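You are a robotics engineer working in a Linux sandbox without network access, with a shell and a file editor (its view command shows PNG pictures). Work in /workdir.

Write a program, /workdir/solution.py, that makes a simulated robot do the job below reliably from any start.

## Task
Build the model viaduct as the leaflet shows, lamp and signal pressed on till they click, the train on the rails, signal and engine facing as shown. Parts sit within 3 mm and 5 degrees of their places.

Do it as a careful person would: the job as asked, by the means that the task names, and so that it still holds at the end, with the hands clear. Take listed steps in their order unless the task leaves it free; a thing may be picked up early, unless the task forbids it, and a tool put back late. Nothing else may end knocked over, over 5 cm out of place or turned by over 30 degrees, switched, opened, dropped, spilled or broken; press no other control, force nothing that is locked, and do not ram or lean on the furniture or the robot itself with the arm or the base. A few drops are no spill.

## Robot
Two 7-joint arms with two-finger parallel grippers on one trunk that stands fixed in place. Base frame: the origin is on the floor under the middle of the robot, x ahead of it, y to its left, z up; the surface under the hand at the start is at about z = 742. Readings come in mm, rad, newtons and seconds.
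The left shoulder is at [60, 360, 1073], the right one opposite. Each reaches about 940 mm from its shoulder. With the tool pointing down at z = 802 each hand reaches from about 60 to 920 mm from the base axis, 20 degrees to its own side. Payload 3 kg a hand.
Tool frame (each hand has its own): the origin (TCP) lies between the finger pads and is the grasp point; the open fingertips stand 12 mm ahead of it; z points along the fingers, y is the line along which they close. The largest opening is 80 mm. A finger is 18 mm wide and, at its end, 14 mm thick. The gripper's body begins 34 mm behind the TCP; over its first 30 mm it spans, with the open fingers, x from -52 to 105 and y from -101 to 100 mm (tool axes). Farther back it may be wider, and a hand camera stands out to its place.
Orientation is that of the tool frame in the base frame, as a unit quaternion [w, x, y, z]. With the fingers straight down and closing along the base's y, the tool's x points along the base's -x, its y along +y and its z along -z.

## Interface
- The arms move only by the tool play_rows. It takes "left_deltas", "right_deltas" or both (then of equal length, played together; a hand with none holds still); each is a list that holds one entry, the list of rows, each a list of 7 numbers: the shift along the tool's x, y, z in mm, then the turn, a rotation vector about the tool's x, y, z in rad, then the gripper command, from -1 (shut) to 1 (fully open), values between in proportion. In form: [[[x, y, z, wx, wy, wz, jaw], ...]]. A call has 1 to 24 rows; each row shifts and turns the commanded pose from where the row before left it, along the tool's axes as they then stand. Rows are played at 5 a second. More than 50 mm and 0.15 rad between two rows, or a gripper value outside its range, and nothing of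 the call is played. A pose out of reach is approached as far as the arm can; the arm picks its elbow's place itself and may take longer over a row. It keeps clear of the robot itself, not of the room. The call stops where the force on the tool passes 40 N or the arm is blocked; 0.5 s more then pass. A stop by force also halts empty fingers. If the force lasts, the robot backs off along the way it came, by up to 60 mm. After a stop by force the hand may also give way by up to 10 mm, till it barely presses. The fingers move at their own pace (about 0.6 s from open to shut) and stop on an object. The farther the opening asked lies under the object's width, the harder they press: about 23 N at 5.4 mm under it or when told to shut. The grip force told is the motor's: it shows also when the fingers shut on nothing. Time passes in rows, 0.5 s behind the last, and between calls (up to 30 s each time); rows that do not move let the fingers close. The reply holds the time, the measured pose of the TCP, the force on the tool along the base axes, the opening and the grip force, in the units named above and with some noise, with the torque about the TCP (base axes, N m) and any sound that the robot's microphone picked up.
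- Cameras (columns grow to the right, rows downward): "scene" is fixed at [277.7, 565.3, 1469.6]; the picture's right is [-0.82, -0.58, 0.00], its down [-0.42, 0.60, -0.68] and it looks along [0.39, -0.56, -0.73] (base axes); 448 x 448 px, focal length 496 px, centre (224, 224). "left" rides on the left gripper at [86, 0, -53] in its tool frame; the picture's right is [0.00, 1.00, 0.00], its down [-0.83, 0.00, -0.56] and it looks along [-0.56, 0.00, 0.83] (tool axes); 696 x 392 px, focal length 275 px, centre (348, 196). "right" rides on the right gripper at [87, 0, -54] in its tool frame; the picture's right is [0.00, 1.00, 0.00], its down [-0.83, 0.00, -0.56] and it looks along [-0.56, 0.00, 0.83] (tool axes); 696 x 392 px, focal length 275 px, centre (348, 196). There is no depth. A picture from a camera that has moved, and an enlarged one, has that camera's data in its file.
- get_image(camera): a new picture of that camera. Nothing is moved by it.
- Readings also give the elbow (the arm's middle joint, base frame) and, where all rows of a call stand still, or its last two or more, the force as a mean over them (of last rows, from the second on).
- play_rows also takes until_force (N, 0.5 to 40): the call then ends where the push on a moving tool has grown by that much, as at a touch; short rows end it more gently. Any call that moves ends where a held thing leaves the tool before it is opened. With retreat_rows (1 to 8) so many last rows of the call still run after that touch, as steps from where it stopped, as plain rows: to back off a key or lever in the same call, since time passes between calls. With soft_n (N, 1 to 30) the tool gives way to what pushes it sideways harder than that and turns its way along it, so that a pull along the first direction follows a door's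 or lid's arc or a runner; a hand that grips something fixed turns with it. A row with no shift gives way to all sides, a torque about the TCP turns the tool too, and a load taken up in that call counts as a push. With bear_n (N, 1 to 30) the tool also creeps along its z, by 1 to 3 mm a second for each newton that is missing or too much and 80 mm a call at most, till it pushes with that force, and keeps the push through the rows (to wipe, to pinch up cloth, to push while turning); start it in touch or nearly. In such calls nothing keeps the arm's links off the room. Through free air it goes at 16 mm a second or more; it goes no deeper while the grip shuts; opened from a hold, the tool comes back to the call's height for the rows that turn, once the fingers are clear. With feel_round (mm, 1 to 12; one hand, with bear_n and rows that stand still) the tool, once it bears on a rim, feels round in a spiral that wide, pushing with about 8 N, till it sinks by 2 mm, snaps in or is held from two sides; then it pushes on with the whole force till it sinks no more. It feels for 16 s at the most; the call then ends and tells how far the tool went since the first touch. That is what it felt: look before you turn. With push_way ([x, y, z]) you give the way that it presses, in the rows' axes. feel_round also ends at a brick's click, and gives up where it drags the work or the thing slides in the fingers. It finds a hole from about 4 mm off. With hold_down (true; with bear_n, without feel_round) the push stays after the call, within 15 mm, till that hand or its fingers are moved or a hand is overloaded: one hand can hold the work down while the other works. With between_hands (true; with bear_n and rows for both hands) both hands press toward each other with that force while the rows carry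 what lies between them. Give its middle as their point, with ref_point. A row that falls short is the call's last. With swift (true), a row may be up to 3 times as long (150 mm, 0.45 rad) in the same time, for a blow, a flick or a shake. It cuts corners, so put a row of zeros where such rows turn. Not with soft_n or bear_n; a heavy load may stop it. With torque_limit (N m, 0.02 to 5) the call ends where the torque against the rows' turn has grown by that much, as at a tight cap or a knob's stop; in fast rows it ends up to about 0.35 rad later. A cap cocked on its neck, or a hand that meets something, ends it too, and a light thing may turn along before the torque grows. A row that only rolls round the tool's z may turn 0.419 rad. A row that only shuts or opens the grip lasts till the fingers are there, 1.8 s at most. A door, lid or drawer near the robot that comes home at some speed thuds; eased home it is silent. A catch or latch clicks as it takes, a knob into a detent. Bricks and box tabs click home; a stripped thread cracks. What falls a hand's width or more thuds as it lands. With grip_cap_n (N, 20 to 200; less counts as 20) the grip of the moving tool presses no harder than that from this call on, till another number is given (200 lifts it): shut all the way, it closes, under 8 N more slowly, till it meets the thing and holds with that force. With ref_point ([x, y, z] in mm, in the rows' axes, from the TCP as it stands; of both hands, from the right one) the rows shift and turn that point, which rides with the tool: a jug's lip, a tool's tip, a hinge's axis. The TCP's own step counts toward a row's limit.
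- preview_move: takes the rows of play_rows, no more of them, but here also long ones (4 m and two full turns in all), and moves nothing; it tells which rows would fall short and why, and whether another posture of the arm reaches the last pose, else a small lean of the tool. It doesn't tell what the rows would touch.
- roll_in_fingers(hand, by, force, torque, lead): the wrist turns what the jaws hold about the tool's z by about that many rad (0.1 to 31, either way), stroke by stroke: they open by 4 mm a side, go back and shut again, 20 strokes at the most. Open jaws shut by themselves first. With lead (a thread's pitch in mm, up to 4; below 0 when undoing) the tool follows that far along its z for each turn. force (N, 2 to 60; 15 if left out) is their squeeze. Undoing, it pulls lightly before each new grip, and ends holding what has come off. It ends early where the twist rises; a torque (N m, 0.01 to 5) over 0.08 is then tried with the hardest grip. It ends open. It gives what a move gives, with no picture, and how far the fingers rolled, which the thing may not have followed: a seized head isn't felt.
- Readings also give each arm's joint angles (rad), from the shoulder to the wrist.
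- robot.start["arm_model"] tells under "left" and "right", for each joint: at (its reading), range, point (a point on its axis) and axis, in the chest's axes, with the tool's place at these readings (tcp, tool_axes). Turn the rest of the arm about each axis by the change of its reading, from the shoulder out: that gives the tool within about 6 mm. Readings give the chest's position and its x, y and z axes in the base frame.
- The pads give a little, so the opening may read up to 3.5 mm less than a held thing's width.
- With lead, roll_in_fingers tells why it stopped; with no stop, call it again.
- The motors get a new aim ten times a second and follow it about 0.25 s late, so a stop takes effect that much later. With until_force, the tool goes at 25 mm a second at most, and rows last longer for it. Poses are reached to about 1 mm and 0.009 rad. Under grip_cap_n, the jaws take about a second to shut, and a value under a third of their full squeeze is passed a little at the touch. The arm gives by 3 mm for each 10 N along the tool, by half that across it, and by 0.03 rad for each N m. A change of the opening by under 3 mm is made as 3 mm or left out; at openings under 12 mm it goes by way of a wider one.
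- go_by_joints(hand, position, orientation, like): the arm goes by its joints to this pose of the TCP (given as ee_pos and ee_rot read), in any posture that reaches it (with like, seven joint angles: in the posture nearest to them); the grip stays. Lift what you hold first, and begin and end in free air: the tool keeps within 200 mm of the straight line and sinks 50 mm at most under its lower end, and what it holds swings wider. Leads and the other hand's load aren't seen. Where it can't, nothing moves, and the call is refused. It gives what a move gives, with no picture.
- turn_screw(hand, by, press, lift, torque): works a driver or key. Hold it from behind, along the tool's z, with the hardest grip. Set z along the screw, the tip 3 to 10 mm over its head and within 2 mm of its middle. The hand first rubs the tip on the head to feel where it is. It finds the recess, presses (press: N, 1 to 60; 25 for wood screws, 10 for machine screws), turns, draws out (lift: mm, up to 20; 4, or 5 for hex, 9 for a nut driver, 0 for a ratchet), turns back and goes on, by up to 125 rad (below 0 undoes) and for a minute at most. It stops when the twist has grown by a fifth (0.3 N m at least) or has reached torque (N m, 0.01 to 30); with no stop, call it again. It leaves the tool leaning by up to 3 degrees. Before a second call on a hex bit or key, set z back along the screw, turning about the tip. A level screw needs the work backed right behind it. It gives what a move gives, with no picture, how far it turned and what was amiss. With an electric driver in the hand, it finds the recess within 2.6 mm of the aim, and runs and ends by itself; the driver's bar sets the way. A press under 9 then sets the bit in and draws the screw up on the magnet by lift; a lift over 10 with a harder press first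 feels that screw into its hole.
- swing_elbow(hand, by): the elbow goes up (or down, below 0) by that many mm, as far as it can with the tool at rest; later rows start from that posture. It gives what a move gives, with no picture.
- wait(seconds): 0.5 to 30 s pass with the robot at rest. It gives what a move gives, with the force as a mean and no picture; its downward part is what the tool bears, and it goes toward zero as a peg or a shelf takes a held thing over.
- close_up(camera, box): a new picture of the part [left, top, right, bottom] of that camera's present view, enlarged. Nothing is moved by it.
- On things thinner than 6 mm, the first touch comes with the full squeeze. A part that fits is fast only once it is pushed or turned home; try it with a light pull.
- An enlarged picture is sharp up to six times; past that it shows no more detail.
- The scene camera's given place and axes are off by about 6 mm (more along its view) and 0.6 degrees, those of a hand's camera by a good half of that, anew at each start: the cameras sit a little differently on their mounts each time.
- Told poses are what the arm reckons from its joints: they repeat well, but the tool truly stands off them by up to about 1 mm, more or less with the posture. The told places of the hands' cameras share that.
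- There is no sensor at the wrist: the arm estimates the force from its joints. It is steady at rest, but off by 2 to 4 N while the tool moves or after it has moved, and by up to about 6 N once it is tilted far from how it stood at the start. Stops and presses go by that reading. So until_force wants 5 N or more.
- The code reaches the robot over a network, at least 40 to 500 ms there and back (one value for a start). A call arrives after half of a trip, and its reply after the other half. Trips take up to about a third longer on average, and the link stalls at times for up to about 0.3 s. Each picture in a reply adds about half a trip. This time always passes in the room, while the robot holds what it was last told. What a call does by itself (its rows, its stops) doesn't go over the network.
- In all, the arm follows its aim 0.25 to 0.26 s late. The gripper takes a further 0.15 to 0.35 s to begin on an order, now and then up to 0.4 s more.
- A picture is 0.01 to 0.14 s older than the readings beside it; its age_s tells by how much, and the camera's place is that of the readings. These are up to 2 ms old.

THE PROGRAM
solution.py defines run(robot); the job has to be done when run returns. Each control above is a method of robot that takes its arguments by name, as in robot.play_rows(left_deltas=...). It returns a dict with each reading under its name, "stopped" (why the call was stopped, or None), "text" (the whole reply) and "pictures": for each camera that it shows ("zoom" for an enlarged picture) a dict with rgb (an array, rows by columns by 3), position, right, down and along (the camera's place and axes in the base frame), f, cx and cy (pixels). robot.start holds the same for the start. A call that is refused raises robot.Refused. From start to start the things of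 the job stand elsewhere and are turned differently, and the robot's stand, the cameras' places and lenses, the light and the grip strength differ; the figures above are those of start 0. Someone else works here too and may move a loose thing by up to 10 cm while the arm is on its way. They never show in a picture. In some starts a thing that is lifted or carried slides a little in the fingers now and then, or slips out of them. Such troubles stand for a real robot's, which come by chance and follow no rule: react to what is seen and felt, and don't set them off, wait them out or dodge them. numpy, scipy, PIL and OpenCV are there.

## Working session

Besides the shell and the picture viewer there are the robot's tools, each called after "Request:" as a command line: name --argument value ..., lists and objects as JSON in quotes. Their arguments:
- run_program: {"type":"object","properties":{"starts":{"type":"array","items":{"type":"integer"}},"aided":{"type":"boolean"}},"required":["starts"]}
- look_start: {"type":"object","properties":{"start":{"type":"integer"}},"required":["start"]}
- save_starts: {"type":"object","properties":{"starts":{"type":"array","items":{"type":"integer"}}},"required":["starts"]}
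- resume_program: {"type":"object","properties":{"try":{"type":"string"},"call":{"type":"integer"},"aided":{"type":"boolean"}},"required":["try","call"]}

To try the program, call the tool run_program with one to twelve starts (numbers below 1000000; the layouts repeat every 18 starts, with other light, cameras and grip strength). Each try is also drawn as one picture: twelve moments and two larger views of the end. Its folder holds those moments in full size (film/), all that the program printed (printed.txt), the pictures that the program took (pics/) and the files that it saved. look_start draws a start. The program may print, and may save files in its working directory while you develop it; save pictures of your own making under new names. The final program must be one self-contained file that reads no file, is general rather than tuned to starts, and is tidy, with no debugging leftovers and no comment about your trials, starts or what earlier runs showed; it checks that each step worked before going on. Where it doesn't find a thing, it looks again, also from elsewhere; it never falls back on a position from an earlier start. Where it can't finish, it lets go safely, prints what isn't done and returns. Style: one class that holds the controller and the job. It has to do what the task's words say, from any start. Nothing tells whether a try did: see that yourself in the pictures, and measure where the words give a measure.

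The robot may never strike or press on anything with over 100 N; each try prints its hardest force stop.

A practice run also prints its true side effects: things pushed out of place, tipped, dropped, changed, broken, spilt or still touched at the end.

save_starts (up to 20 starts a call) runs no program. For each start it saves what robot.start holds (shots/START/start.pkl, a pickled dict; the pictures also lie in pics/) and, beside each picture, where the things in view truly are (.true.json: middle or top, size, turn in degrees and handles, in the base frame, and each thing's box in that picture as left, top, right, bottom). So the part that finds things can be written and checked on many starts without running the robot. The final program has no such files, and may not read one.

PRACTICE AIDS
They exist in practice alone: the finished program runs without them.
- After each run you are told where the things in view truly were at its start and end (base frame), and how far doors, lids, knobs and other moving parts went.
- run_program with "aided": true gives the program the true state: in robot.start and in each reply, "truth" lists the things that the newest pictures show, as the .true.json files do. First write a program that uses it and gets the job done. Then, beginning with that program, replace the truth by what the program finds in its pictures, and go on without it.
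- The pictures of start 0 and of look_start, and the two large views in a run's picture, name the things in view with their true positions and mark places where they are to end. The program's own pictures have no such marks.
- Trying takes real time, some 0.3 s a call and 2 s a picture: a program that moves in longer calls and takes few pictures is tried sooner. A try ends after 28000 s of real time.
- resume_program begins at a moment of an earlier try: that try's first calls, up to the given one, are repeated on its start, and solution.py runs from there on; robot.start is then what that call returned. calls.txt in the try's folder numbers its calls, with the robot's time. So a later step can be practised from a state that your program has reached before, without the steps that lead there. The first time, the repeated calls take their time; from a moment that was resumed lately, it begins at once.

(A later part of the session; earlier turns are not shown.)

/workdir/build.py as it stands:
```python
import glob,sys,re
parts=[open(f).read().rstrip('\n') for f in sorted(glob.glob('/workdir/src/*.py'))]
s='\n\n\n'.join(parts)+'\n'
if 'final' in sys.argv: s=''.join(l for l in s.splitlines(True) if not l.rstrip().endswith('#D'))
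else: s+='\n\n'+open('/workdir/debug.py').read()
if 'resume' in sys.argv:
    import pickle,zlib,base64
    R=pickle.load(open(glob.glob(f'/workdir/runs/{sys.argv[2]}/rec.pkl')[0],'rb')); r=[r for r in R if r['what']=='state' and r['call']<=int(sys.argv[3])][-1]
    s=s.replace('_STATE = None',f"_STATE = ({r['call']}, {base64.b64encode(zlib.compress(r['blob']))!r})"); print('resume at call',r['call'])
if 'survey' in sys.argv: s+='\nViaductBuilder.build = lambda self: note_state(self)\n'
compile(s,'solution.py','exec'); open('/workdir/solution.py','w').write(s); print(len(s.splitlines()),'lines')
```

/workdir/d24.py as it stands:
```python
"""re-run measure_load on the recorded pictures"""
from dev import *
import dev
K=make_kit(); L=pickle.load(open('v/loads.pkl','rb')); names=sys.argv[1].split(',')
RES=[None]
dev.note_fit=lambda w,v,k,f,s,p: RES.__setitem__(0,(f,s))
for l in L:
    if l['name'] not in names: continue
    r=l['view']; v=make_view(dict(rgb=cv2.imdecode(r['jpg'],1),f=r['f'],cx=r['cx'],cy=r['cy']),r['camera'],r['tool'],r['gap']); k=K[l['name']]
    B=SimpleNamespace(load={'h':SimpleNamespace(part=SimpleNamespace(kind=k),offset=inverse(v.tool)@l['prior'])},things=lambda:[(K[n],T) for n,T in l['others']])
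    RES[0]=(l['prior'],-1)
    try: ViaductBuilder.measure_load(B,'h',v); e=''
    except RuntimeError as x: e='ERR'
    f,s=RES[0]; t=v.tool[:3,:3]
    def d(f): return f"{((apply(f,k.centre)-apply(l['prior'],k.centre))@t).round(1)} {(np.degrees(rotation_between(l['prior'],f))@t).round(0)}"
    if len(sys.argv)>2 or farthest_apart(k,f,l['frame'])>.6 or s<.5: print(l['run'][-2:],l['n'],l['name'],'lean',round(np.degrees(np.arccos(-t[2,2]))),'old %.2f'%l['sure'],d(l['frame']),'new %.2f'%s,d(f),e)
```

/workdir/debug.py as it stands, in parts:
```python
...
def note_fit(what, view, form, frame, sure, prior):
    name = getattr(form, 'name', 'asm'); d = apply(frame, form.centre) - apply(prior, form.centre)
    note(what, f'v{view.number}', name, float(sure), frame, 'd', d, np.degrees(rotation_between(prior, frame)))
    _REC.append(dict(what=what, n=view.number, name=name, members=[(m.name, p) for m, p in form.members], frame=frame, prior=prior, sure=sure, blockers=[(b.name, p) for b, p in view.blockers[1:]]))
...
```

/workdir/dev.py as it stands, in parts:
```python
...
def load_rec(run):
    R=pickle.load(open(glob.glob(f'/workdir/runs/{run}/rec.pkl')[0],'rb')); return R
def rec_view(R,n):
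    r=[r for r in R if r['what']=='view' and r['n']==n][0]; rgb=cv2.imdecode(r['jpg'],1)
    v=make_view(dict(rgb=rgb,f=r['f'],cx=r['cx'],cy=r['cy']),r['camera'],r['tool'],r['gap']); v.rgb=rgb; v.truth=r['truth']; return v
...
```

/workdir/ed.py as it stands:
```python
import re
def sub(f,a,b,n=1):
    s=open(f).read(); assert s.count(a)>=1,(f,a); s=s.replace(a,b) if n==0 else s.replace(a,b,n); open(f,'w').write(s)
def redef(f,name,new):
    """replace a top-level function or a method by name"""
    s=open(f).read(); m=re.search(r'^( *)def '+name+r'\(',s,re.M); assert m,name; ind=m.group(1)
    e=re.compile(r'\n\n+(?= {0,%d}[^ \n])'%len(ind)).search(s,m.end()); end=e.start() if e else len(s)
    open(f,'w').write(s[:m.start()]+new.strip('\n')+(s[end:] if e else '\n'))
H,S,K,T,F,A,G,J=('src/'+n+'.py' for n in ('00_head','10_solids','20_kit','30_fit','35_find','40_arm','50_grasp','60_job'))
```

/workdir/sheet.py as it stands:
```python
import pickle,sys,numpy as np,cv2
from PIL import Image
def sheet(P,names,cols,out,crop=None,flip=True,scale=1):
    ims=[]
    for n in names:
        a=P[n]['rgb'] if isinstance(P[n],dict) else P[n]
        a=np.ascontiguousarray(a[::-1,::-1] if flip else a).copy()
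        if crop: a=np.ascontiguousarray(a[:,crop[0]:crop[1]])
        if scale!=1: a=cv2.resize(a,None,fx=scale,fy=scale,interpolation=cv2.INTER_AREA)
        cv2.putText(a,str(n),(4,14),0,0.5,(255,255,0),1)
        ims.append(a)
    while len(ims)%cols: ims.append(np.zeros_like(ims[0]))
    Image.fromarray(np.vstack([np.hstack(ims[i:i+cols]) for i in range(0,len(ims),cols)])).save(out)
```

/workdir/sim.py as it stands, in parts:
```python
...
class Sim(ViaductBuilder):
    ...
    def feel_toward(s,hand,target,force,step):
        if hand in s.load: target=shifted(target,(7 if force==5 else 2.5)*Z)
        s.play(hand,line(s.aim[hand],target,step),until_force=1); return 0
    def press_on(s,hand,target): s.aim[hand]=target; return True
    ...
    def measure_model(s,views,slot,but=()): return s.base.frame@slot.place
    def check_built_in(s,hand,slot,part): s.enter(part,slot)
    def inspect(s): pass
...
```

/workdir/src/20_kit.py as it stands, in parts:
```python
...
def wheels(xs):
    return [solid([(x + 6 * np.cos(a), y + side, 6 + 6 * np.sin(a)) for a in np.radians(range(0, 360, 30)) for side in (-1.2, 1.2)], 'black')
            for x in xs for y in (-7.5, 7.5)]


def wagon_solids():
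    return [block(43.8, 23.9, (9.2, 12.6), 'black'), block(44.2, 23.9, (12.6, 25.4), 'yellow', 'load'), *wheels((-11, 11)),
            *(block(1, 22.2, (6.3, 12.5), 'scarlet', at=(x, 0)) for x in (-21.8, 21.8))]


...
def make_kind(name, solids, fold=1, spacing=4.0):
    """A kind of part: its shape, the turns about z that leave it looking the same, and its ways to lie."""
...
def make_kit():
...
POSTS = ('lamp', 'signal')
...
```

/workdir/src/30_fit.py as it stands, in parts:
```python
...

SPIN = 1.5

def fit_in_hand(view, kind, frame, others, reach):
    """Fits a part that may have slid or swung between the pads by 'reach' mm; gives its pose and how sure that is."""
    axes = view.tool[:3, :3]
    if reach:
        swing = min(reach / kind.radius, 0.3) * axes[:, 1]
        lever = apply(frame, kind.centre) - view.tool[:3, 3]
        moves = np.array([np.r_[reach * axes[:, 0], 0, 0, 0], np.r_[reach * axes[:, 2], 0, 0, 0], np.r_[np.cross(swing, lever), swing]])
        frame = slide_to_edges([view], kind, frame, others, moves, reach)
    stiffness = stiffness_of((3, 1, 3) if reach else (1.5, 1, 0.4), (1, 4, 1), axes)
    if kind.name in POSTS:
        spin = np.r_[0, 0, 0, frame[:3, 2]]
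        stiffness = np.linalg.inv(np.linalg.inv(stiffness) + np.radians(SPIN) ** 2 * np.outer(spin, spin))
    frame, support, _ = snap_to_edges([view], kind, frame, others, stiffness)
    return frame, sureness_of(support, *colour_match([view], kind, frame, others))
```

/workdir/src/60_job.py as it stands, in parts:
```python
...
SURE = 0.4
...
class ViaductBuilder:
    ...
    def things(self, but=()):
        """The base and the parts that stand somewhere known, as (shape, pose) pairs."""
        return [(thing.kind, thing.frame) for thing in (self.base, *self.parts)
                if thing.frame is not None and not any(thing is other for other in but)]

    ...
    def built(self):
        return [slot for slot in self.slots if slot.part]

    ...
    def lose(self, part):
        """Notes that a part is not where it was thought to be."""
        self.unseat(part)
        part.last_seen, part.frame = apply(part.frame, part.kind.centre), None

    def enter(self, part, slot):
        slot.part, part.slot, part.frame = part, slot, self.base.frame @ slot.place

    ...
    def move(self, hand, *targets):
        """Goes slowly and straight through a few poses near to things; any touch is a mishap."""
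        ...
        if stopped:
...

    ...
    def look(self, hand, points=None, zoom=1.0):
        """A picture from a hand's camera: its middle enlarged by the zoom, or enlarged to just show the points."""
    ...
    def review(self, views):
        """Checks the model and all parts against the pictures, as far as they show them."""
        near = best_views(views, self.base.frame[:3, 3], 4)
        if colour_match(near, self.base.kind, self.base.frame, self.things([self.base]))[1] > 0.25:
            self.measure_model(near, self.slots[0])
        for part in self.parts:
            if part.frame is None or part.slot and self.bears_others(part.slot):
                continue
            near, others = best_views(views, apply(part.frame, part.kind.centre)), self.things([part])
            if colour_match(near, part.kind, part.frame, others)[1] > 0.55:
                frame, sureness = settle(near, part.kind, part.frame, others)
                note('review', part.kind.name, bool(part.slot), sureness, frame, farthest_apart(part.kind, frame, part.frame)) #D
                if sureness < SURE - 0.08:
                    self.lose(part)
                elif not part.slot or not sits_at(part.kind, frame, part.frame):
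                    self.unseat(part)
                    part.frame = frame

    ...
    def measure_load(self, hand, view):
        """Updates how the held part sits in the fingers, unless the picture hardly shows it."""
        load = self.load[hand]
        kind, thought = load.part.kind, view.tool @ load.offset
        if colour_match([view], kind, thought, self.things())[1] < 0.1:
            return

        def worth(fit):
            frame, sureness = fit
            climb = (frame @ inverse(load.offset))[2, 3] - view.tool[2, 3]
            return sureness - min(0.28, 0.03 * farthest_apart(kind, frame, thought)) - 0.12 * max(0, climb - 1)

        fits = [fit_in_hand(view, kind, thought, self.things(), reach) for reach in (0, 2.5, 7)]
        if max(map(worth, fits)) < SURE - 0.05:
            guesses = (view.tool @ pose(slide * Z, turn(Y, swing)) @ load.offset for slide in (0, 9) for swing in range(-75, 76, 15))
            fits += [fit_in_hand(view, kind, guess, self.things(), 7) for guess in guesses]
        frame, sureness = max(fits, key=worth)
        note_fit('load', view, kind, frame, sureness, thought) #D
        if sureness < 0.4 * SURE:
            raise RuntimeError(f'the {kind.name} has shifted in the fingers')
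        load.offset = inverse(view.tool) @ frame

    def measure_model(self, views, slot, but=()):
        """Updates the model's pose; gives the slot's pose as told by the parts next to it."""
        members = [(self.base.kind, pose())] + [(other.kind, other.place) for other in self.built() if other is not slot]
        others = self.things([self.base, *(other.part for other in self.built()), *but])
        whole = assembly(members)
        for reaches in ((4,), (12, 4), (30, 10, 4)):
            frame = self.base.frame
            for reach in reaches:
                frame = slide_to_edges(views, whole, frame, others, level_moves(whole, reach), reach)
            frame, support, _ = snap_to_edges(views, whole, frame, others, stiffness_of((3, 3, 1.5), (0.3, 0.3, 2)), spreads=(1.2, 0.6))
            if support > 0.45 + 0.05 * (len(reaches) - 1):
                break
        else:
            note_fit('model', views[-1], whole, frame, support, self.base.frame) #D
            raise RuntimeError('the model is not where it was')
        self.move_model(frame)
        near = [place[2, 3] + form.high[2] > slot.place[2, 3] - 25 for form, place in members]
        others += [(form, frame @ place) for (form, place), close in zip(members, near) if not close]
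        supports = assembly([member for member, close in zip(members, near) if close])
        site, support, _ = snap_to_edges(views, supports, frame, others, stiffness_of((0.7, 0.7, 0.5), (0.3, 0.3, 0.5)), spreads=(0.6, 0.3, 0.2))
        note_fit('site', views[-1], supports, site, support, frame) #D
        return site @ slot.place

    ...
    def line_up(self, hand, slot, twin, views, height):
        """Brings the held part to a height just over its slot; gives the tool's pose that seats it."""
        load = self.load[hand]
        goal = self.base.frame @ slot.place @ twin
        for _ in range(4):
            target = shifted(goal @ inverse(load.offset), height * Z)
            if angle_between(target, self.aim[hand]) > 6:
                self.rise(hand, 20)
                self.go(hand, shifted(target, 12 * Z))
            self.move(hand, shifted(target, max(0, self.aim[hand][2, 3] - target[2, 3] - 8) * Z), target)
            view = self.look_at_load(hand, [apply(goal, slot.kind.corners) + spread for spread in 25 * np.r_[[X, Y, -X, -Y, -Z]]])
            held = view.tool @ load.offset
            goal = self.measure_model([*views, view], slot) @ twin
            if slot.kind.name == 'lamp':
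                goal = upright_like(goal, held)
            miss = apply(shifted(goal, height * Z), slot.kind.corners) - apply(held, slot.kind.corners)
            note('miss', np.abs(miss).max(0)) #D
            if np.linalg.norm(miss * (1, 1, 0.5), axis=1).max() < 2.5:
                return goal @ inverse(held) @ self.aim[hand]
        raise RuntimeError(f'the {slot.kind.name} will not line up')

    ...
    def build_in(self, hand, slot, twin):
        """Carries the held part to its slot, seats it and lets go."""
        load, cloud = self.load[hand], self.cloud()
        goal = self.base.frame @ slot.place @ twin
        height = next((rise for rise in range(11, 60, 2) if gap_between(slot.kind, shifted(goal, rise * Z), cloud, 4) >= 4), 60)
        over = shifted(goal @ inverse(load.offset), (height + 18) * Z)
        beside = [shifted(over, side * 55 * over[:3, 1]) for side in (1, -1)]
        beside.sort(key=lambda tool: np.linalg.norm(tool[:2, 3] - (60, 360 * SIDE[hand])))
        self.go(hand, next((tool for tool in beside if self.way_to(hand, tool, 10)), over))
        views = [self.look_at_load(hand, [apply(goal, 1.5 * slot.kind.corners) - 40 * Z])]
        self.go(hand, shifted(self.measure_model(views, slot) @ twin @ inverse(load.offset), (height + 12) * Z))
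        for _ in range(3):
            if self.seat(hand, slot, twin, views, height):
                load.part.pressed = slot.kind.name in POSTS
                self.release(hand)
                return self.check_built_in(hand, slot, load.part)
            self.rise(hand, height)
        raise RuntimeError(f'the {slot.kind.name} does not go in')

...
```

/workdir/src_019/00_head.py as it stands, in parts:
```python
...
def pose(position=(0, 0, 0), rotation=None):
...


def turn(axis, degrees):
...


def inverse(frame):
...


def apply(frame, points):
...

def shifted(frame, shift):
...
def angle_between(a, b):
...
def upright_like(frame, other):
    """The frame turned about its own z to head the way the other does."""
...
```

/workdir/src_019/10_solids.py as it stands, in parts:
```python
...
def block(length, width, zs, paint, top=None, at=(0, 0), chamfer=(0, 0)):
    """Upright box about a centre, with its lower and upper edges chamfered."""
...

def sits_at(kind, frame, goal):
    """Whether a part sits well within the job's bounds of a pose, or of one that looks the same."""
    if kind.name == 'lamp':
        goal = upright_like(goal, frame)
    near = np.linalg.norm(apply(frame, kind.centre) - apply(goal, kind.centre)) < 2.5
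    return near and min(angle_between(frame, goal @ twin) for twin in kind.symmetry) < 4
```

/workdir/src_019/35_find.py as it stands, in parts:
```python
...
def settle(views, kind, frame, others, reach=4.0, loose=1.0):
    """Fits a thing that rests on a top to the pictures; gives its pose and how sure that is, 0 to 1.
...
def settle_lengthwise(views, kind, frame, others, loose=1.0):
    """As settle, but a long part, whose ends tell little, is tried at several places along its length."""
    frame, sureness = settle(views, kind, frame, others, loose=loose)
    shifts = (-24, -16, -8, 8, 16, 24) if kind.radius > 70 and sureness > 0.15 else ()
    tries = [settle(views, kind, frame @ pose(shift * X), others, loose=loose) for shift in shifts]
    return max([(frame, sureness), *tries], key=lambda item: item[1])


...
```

View /workdir/v/fit.png

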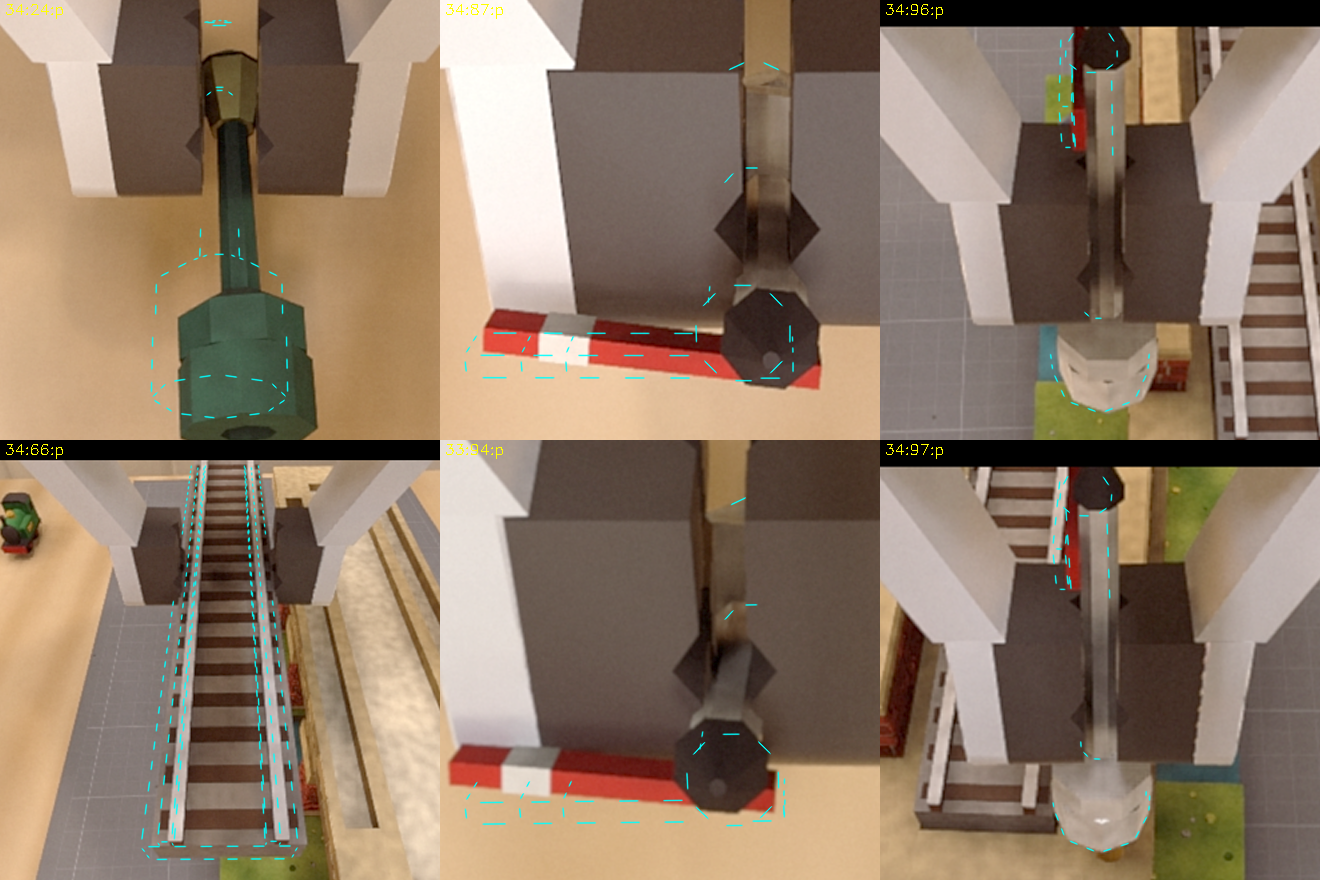

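```bash
cd /workdir; cat > p42.py <<'EOF'
from ed import *
sub(J,'''        fits = [fit_in_hand(view, kind, thought, self.things(), reach) for reach in (0, 2.5, 7)]
        if max(map(worth, fits)) < SURE - 0.05:
            guesses = (view.tool @ pose(slide * Z, turn(Y, swing)) @ load.offset for slide in (0, 9) for swing in range(-75, 76, 15))
            fits += [fit_in_hand(view, kind, guess, self.things(), 7) for guess in guesses]
''','''        fits = [fit_in_hand(view, kind, view.tool @ pose(side * Y) @ load.offset, self.things(), reach)
                for side in (0, -1, 1) for reach in (0, 2.5, 7)]
        if max(map(worth, fits)) < SURE - 0.05:
            guesses = (view.tool @ pose(slide * Z, turn(Y, swing)) @ load.offset for slide in (0, 9) for swing in range(-75, 76, 15))
            fits += [fit_in_hand(view, kind, guess, self.things(), 7) for guess in guesses]
''')
sub(T,"SPIN = 1.5","SPIN = 3")
EOF
python p42.py; export OMP_NUM_THREADS=1 OPENBLAS_NUM_THREADS=1; python d24.py signal all > v/a.txt & python d24.py lamp,track,parapet; wait; cat v/a.txt
```

```text
13 90 parapet lean 1 old 0.38 [ 0.4 -0.2 -0. ] [-0.  1.  0.] new 0.60 [-0.5 -0.9  0.3] [ 0. -0.  0.] 
13 91 parapet lean 0 old 0.50 [ 1.   0.1 -0. ] [-0.  2. -0.] new 0.71 [-0.7 -0.7 -0.3] [ 0. -1.  0.] 
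13 100 lamp lean 63 old 0.73 [0.5 0.3 0. ] [ 0.  0. -2.] new 0.67 [ 0.3 -0.5  0. ] [ 0. -0. -0.] 
t7 73 lamp lean 63 old 0.83 [ 0.7  0.3 -1.3] [-0.  0.  0.] new 0.78 [-0.8  0.3 -0.1] [-0. -0.  0.] 
23 82 track lean 1 old 0.67 [ 0.1  0.7 -0.2] [ 0. -0.  0.] new 0.81 [-1.1  0.8 -0.5] [ 0. -0.  0.] 
23 87 parapet lean 1 old 0.70 [ 0. -0. -0.] [ 0.  0. -0.] new 0.78 [ 0.1 -0.4 -0. ] [0. 0. 0.] 
23 99 parapet lean 1 old 0.63 [-1.5  0.1  0.9] [-0.  0. -0.] new 0.68 [-1.1 -0.6 -0. ] [-0.  0.  0.] 
23 108 lamp lean 63 old 0.88 [-0.1 -0.1  0. ] [0. 0. 3.] new 0.86 [-0.2  0.7 -0. ] [-0. -0.  0.] 
27 69 parapet lean 0 old 0.69 [-0.2 -0.6  1.6] [-0. -1. -0.] new 0.68 [ 0.  -0.6  0. ] [-0. -1. -0.] 
27 76 lamp lean 66 old 0.77 [-0.9 -0.4  0.2] [-0.  0. -1.] new 0.75 [-0.4 -0.6 -0.1] [ 0.  0. -0.] 
28 82 parapet lean 1 old 0.59 [-0.9  0.3 -2.4] [ 0. -2. -0.] new 0.63 [-2.7 -0.4  2.1] [ 0. -2.  0.] 
28 86 parapet lean 0 old 0.58 [-1.8  0.2  0.6] [ 0. -1.  0.] new 0.60 [-1.9  0.3  1.1] [-0. -1.  0.] 
30 83 lamp lean 63 old 0.89 [0.6 0.1 0. ] [ 0. -1.  1.] new 0.84 [0.8 0.5 0. ] [-0. -0. -0.] 
33 69 parapet lean 0 old 0.46 [-1.9  0.4  4.4] [0. 0. 0.] new 0.62 [-0.8  0.7 -0. ] [-0. -0.  0.] 
33 79 parapet lean 1 old 0.65 [-0.   0.1 -0. ] [ 0. -1. -0.] new 0.66 [-0.  -0.1  0.2] [ 0. -1.  0.] 
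34 24 lamp lean 24 old 0.21 [ 3.8 -0.7  2. ] [-0. -4. -1.] new 0.35 [ 3.2 -2.   2.3] [-0. -1. -1.] 
34 66 track lean 1 old 0.39 [ 0.5 -1.1 -0. ] [0. 2. 0.] new 0.75 [-0.2 -1.1 -0.1] [ 0.  0. -0.] 
34 78 parapet lean 1 old 0.55 [ 0.1  0.  -0. ] [0. 0. 0.] new 0.66 [ 0.2  0.5 -0.9] [-0. -0. -0.] 
34 81 lamp lean 63 old 0.86 [-0.4 -0.1  0.5] [ 0.  1. -4.] new 0.84 [-0.1 -1.2 -0.1] [ 0.  0. -0.] 
t1 22 signal lean 66 old 0.84 [-0.   0.3  0. ] [0. 1. 0.] new 0.73 [-0.   0.3  0. ] [ 0.  1. -0.] 
13 106 signal lean 66 old 0.93 [-2.  -0.1  2. ] [-0. -1. -2.] new 0.67 [ 0.4 -0.7  0.1] [ 1. -1. -0.] 
13 108 signal lean 16 old 0.81 [-0.2 -0.7 -0.1] [-0.  1. -0.] new 0.83 [-0.2 -0.7 -0.1] [-0.  1. -0.] 
13 109 signal lean 14 old 0.84 [ 0.1 -0.  -0. ] [0. 0. 0.] new 0.86 [ 0.1 -0.  -0. ] [0. 0. 0.] 
t8 24 signal lean 0 old 0.79 [-0.2  0.9 -0.1] [-0. -0. -0.] new 0.79 [ 0.1  1.  -0.4] [-0. -0.  0.] 
23 24 signal lean 16 old 0.55 [1.2 0.1 0.1] [-0. -2.  2.] new 0.51 [1.4 0.7 0.1] [-1. -1.  0.] 
23 114 signal lean 66 old 0.92 [-0.6  0.  -0. ] [-0.  2.  1.] new 0.68 [-0.8  0.5 -0.1] [-0.  1. -0.] 
23 117 signal lean 15 old 0.71 [-0.   0.8 -0. ] [-0.  0. -0.] new 0.72 [-0.   0.8 -0. ] [-0.  0. -0.] 
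23 118 signal lean 15 old 0.78 [ 0.1  0.  -0. ] [-0.  0.  0.] new 0.79 [ 0.2  0.  -0.1] [-0. -0.  0.] 
27 82 signal lean 6 old 0.82 [-0.3 -0.4 -0.1] [-0. -0. -1.] new 0.81 [-0.3 -0.6 -0.1] [-0.  0. -0.] 
27 84 signal lean 66 old 0.77 [-0.3 -0.3 -0. ] [-0.  1. -1.] new 0.70 [-0.1 -0.6 -0. ] [-1.  1.  0.] 
27 86 signal lean 15 old 0.77 [ 0.1 -0.6 -0. ] [ 0.  1. -1.] new 0.79 [ 0.1 -0.6 -0. ] [ 0.  1. -1.] 
27 87 signal lean 13 old 0.76 [ 0. -0. -0.] [0. 0. 1.] new 0.76 [ 0. -0. -0.] [0. 0. 0.] 
28 98 signal lean 66 old 0.86 [-0.1 -0.4 -0. ] [-0. -1.  1.] new 0.78 [ 0.1 -0.2 -0. ] [-1. -0.  1.] 
28 100 signal lean 14 old 0.90 [0.2 0.2 0. ] [0. 0. 0.] new 0.91 [0.2 0.2 0. ] [0. 0. 0.] 
28 101 signal lean 15 old 0.93 [0.1 0.  0. ] [-0. -0. -0.] new 0.93 [0.1 0.  0. ] [-0. -0. -0.] 
30 22 signal lean 16 old 0.91 [3.8 0.4 1.5] [-0.  0. -0.] new 0.91 [3.8 0.4 1.5] [-0.  0. -0.] 
30 98 signal lean 66 old 0.80 [-0.1  0.2 -0. ] [-0. -0.  0.] new 0.74 [-0.1  0.3 -0. ] [-0. -0.  0.] 
30 100 signal lean 15 old 0.84 [1.4 0.3 0.1] [ 0.  1. -0.] new 0.84 [1.4 0.3 0.1] [ 0.  1. -0.] 
30 101 signal lean 14 old 0.76 [ 0.1 -0.  -0. ] [ 0. -0.  0.] new 0.76 [ 0.1 -0.  -0. ] [ 0. -0.  0.] 
33 22 signal lean 16 old 0.93 [4.6 0.5 1.6] [0. 1. 0.] new 0.87 [4.6 0.5 1.6] [ 0.  1. -0.] 
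33 94 signal lean 66 old 0.35 [-0.6  0.2 -0.1] [0. 1. 1.] new 0.37 [-0.8  0.8 -0. ] [-1.  2.  0.] 
33 100 signal lean 14 old 0.88 [0.5 0.4 0.1] [-0. -0.  0.] new 0.88 [0.5 0.4 0.1] [ 0. -0. -0.] 
33 101 signal lean 13 old 0.82 [ 0.  0. -0.] [ 0.  0. -0.] new 0.82 [ 0.  0. -0.] [ 0.  0. -0.] 
34 26 signal lean 6 old 0.81 [-0.5 -1.  -0. ] [ 0. -0. -1.] new 0.86 [-1.  -1.   0.1] [ 1. -0. -0.] 
34 87 signal lean 66 old 0.89 [-13.    0.  -22.6] [  1. -80.   1.] new 0.41 [-0.6 -1.3  0.3] [-1. -0.  0.] 
34 92 signal lean 6 old 0.48 [ 0.1 -0.6 -0. ] [-0.  0. -2.] new 0.60 [ 0.4 -1.3  0. ] [-1.  1.  0.] 
34 94 signal lean 63 old 0.94 [ 0.1 -0.1  0. ] [-0.  1. -0.] new 0.69 [ 0.1 -0.4  0. ] [-0.  1.  1.] 
34 96 signal lean 15 old 0.40 [ 0.3 -0.7  0. ] [ 0. -0.  3.] new 0.87 [ 0.  -1.2 -0. ] [-0.  1. -0.] 
34 97 signal lean 15 old 0.41 [-0.1  0.  -0. ] [0. 0. 1.] new 0.61 [-0.1 -0.9 -0. ] [-0.  1. -0.] 
```

```bash
cd /workdir; cat > p43.py <<'EOF'
from ed import *
sub(T,"SPIN = 3\n\n\n","")
sub(T,"np.radians(SPIN)","np.radians(3)")
redef(S,'sits_at','''
def sits_at(kind, frame, goal):
    """Whether a part sits well within the job's bounds of a pose, or of one that looks the same."""
    if kind.name == 'lamp':
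        goal = upright_like(goal, frame)
    near = np.linalg.norm(apply(frame, kind.centre) - apply(goal, kind.centre)) < 2.5
    return near and min(angle_between(frame, goal @ twin) for twin in kind.symmetry) < 4


def not_sunk(kind, frame, goal, eye):
    """A part's pose as seen, brought back along the line of sight where it would lie deeper than its seat."""
    middle = apply(frame, kind.centre)
    sunk = np.clip(apply(goal, kind.centre)[2] - middle[2], 0, 4)
    return shifted(frame, (eye - middle) * sunk / (eye - middle)[2])
''')
sub(J,'''                frame, sureness = settle(near, part.kind, part.frame, others)
''','''                frame, sureness = settle(near, part.kind, part.frame, others)
                if part.slot:
                    frame = not_sunk(part.kind, frame, part.frame, np.mean([view.camera[:3, 3] for view in near], axis=0))
''')
sub(J,'''        """Brings the held part to a height just over its slot; gives the tool's pose that seats it."""''','''        """Brings the held part to a height just over its slot; gives the poses of the part and the tool that seat it."""''')
sub(J,"return goal @ inverse(held) @ self.aim[hand]","return goal, goal @ inverse(held) @ self.aim[hand]")
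redef(J,'seat','''
    def seat(self, hand, slot, target, height):
        """Lowers the held part into its slot from a height at which it is clear of the model; tells whether it went in."""
        self.move(hand, shifted(target, (height - 1.5) * Z))
        if slot.kind.name in POSTS:
            return self.press_on(hand, target)
        return self.feel_toward(hand, shifted(target, -2.5 * Z), 7, 1.5) < 2.5 + 2
''')
sub(J,'''            if self.seat(hand, slot, twin, views, height):
''','''            goal, target = self.line_up(hand, slot, twin, views, height)
            if self.seat(hand, slot, target, height):
''')
sub(J,"return self.check_built_in(hand, slot, load.part)","return self.check_built_in(hand, slot, load.part, goal)")
redef(J,'check_built_in','''
    def check_built_in(self, hand, slot, part, goal):
        kind = slot.kind
        view = self.look(hand, apply(part.frame, 1.6 * kind.corners - 0.6 * kind.centre))
        frame, sureness = settle([view], kind, part.frame, self.things([part]), 2.5, loose=3)
        part.frame = not_sunk(kind, frame, goal, view.camera[:3, 3])
        note_fit('built', view, kind, part.frame, sureness, min((goal @ twin for twin in kind.symmetry), key=partial(angle_between, frame))) #D
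        if sureness < SURE - 0.08:
            self.lose(part)
        if part.frame is None or not sits_at(kind, part.frame, goal):
            raise RuntimeError(f'the {kind.name} does not sit right')
        self.enter(part, slot)
''')
sub(J,"def measure_model(self, views, slot, but=()):","def measure_model(self, views, slot):")
sub(J,"others = self.things([self.base, *(other.part for other in self.built()), *but])","others = self.things([self.base, *(other.part for other in self.built())])")
sub(F,"    return max([(frame, sureness), *tries], key=lambda item: item[1])","    best = max(tries, key=lambda item: item[1], default=(frame, sureness))\n    return best if best[1] > sureness + 0.1 else (frame, sureness)")
sub('sim.py',"def check_built_in(s,hand,slot,part):","def check_built_in(s,hand,slot,part,goal):")
EOF
python p43.py; grep -n "wagon" src/20_kit.py; cat > d25.py <<'EOF'
from dev import *
K=make_kit()
ims={}
for run,n in (('019_start33',None),('019_start27',None),('019_start28',None)):
    R=load_rec(run); r=[r for r in R if r['what']=='built' and r['name']=='wagon'][0]; print(run,r['n'])
EOF
python d25.py
```

```text
78:def wagon_solids():
131:             make_kind('signal', signal_solids(), spacing=2.5), make_kind('wagon', wagon_solids(), 2, 3),
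140:         ('lamp', (-103, 21.5, 114), 0), ('signal', (103, 21.5, 114), 0), ('wagon', (-36, 0, 119.6), 0), ('engine', (36, 0, 119.6), 0)]
019_start33 106
019_start27 92
019_start28 106
```

```bash
cd /workdir; cat > d26.py <<'EOF'
"""wagon: fit parameters of the model on survey and close pictures"""
from dev import *
K=make_kit()
data=[]
for run in sorted(glob.glob('runs/01[79]_*/rec.pkl')):
    name=run.split('/')[1]; R=load_rec(name)
    for r in R:
        if r['what'] in('loose','load','built') and r['name']=='wagon' and r['sure']>.6: data.append((r['what'],rec_view(R,r['n']),r['frame'],r['prior']))
print(len(data))
def mk(L,W,top,low):
    return make_kind('wagon',[block(43.8, 23.9, (9.2+low, 12.6+low), 'black'), block(L, W, (12.6+low, top), 'yellow', 'load'), *wheels((-11, 11)),
            *(block(1, 22.2, (6.3+low, 12.5+low), 'scarlet', at=(x, 0)) for x in (-21.8, 21.8))],2,3)
for p in ((44.2,23.9,25.4,0),(44.2,23.9,26.4,0),(44.2,23.9,26.4,1),(44.2,23.9,26.9,1.3),(44.2,23.9,26,.6)):
    k=mk(*p); out={}
    for w,v,T,P in data:
        if w=='load': f,s=fit_in_hand(v,k,T,[],2.5)
        else: f,s=settle([v],k,T,[],loose=3)
        out.setdefault(w,[]).append((s,f[2,3]-(742 if w=='loose' and f[0,3]>560 else P[2,3] if w!='loose' else 740)))
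    print(p,{w:np.median(x,0).round(2) for w,x in out.items()})
EOF
export OMP_NUM_THREADS=1; python d26.py
```

```text
27
(44.2, 23.9, 25.4, 0) {'load': array([0.68, 0.25]), 'built': array([0.84, 1.5 ]), 'loose': array([0.92, 1.21])}
(44.2, 23.9, 26.4, 0) {'load': array([ 0.66, -0.7 ]), 'built': array([0.84, 0.73]), 'loose': array([0.91, 0.23])}
(44.2, 23.9, 26.4, 1) {'load': array([ 0.68, -0.69]), 'built': array([0.84, 0.85]), 'loose': array([0.91, 0.37])}
(44.2, 23.9, 26.9, 1.3) {'load': array([ 0.68, -1.26]), 'built': array([0.85, 0.56]), 'loose': array([ 0.92, -0.04])}
(44.2, 23.9, 26, 0.6) {'load': array([ 0.68, -0.31]), 'built': array([0.83, 1.08]), 'loose': array([0.91, 0.71])}
```

```bash
cd /workdir; python - <<'EOF'
from ed import *
sub(K,"block(44.2, 23.9, (12.6, 25.4), 'yellow', 'load')","block(44.2, 23.9, (12.6, 26.4), 'yellow', 'load')")
EOF
export OMP_NUM_THREADS=1 OPENBLAS_NUM_THREADS=1; python sim.py 3 > v/a.txt & python sim.py 12; wait; cat v/a.txt; grep -h -B4 "slipped out" runs/01*/log.txt | grep -E "slipped|left the" | cut -c1-220 | head -30; python build.py
```

```text
12 True 106s rows 2271 mingap 6.0 meanh 43 deck:r9/w58/1,0E*[ 452 -240] <1:0.0,0.1> sign:l46/w5/16,16SE*[484  21] abut:l0/w13/1,0 abut:r17/w44/46,45*[451 150] abut:r0/w13/0,0 pier:l0/w44/0,0 pier:l0/w44/0,0 hut:l3/w30/14,15 <1:-0.3,0.3> arch:l0/w36/0,0 arch:l0/w36/1,0 arch:l0/w36/1,0 deck:l0/w58/0,0 trac:r4/w24/0,0 para:r6/w8/15,15 para:r7/w8/15,15 lamp:r29/w5/4,4*[428 -84] <1:0.1,0.3> lamp:r20/w5/31,63*[452 -90] lamp:l2/w5/15,15 sign:r21/w5/30,66*[506   0] sign:r2/w5/15,15 <0:-0.6,0.2> wago:r0/w24/0,0 engi:r2/w24/15,15
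3 True 46s rows 2126 mingap 2.2 meanh 44 abut:l0/w13/0,0 abut:l1/w13/15,15 <0:0.1,0.1> pier:r0/w44/0,0 pier:l0/w44/1,0 hut:l4/w30/15,15 arch:r0/w36/0,0 arch:l0/w36/0,0 arch:l0/w36/0,0 <0:0.0,0.3> deck:l0/w58/0,0 trac:l4/w24/0,0 para:r6/w8/15,15 para:r6/w8/15,15 lamp:r29/w15/5,5*[410  15] <1:0.2,0.3> lamp:l20/w5/32,63*[429   0] lamp:l2/w5/15,15 sign:r30/w15/6,6*[401  -3] sign:r21/w5/30,66*[433   0] sign:l2/w5/15,15 <0:-0.8,0.2> wago:r0/w24/1,0 engi:r1/w24/16,15
[399s c167]  play l 24  t=390 [473.2  31.8 939.6] err [ 0.  -0.  -0.4] 0.25 F [0.8, 1.1, -1.8] gap 0.00 stopped in row 11 (left hand): the held thing left the tool; the comma heard: thud
[399s c167] MISHAP the abutment slipped out of the fingers
[438s c184]  play l 24  t=435 [ 399.8 -149.5  910.6] err [-0.   0.   0.6] 0.26 F [0.5, -0.2, -1.3] gap 0.00 stopped in row 9 (left hand): the held thing left the tool; the comman heard: thud
[438s c184] MISHAP the abutment slipped out of the fingers
[225s c78]  play l 6  t=182 [ 703.1 -136.   867.5] err [-0.4 -0.7  0. ] 0.44 F [0.8, -0.8, -1.2] gap 0.00 stopped in row 6 (left hand): the held thing left the tool; the comman 
[225s c78] MISHAP the abutment slipped out of the fingers
[2686s c727]  play l 5  t=2098 [404.8   0.  778.8] err [-0.  -0.1  0. ] 0.33 F [1.6, -0.8, -1.3] gap 0.00 stopped in row 5 (left hand): the held thing left the tool; the comman 
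[2686s c727] MISHAP the hut slipped out of the fingers
[2812s c767]  play l 5  t=2224 [404.7  -1.1 779.2] err [ 0.2 -0.3  0.1] 0.61 F [-0.7, -1.0, -1.0] gap 0.00 stopped in row 5 (left hand): the held thing left the tool; the comman 
[2812s c767] MISHAP the hut slipped out of the fingers
[266s c74]  play l 24  t=201 [769.9 294.6 909.6] err [-0.6  0.5  0. ] 0.29 F [0.6, -0.3, 0.0] gap 0.00 stopped in row 4 (left hand): the held thing left the tool; the comman 
[266s c74] MISHAP the abutment slipped out of the fingers
[242s c90]  play l 20  t=222 [646.8 115.5 957.8] err [ 0.5 -0.  -0.2] 0.60 F [-0.1, -0.2, 1.5] gap 0.00 stopped in row 8 (left hand): the held thing left the tool; the comman heard: thud
[242s c90] MISHAP the abutment slipped out of the fingers
[188s c54]  play l 5  t=169 [905.  296.7 853.4] err [-0.4 -0.6  0. ] 0.24 F [0.8, -1.4, 1.5] gap 0.00 stopped in row 5 (left hand): the held thing left the tool; the comman 
[188s c54] MISHAP the abutment slipped out of the fingers
[460s c161]  play l 6  t=504 [805.2 111.2 865.9] err [ 0.5  0.2 -0. ] 0.21 F [-1.1, 0.3, 1.5] gap 0.00 stopped in row 6 (left hand): the held thing left the tool; the comman 
[460s c161] MISHAP the abutment slipped out of the fingers
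[652s c268]  play r 5  t=562 [379.   39.8 780.1] err [-0.6 -0.3  0. ] 0.30 F [1.5, 1.1, -1.9] gap 47.60 stopped in row 5 (right hand): the held thing left the tool; the comma 
[653s c269] MISHAP the deck slipped out of the fingers
[448s c185]  play l 24  t=432 [634.  122.1 888. ] err [-0.4  0.1  0. ] 0.28 F [1.8, 0.1, -0.9] gap 0.00 stopped in row 5 (left hand): the held thing left the tool; the comman 
[448s c185] MISHAP the hut slipped out of the fingers
[1512s c581]  play l 5  t=1370 [554.4 -29.5 785.8] err [-0.5  0.6  0. ] 0.42 F [0.3, -1.0, -1.1] gap 0.00 stopped in row 5 (left hand): the held thing left the tool; the comman 
[1512s c581] MISHAP the hut slipped out of the fingers
[740s c299]  play l 24  t=643 [ 479.  -131.9  784.5] err [-0.3 -0.  -0. ] 0.36 F [-0.3, -0.8, 1.2] gap 0.00 stopped in row 8 (left hand): the held thing left the tool; the comman 
[740s c299] MISHAP the track slipped out of the fingers
[851s c359]  play r 5  t=770 [ 557.1 -246.   791.3] err [0.5 0.4 0. ] 0.34 F [1.4, -0.3, -2.0] gap 0.00 stopped in row 5 (right hand): the held thing left the tool; the comma 
[851s c359] MISHAP the parapet slipped out of the fingers
[875s c375]  play r 24  t=802 [490.  -47.4 833.7] err [-0.5  0.2  0.1] 0.57 F [1.1, 0.9, -0.6] gap 0.00 stopped in row 19 (right hand): the held thing left the tool; the comm 
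[875s c375] MISHAP the parapet slipped out of the fingers
2267 lines
```

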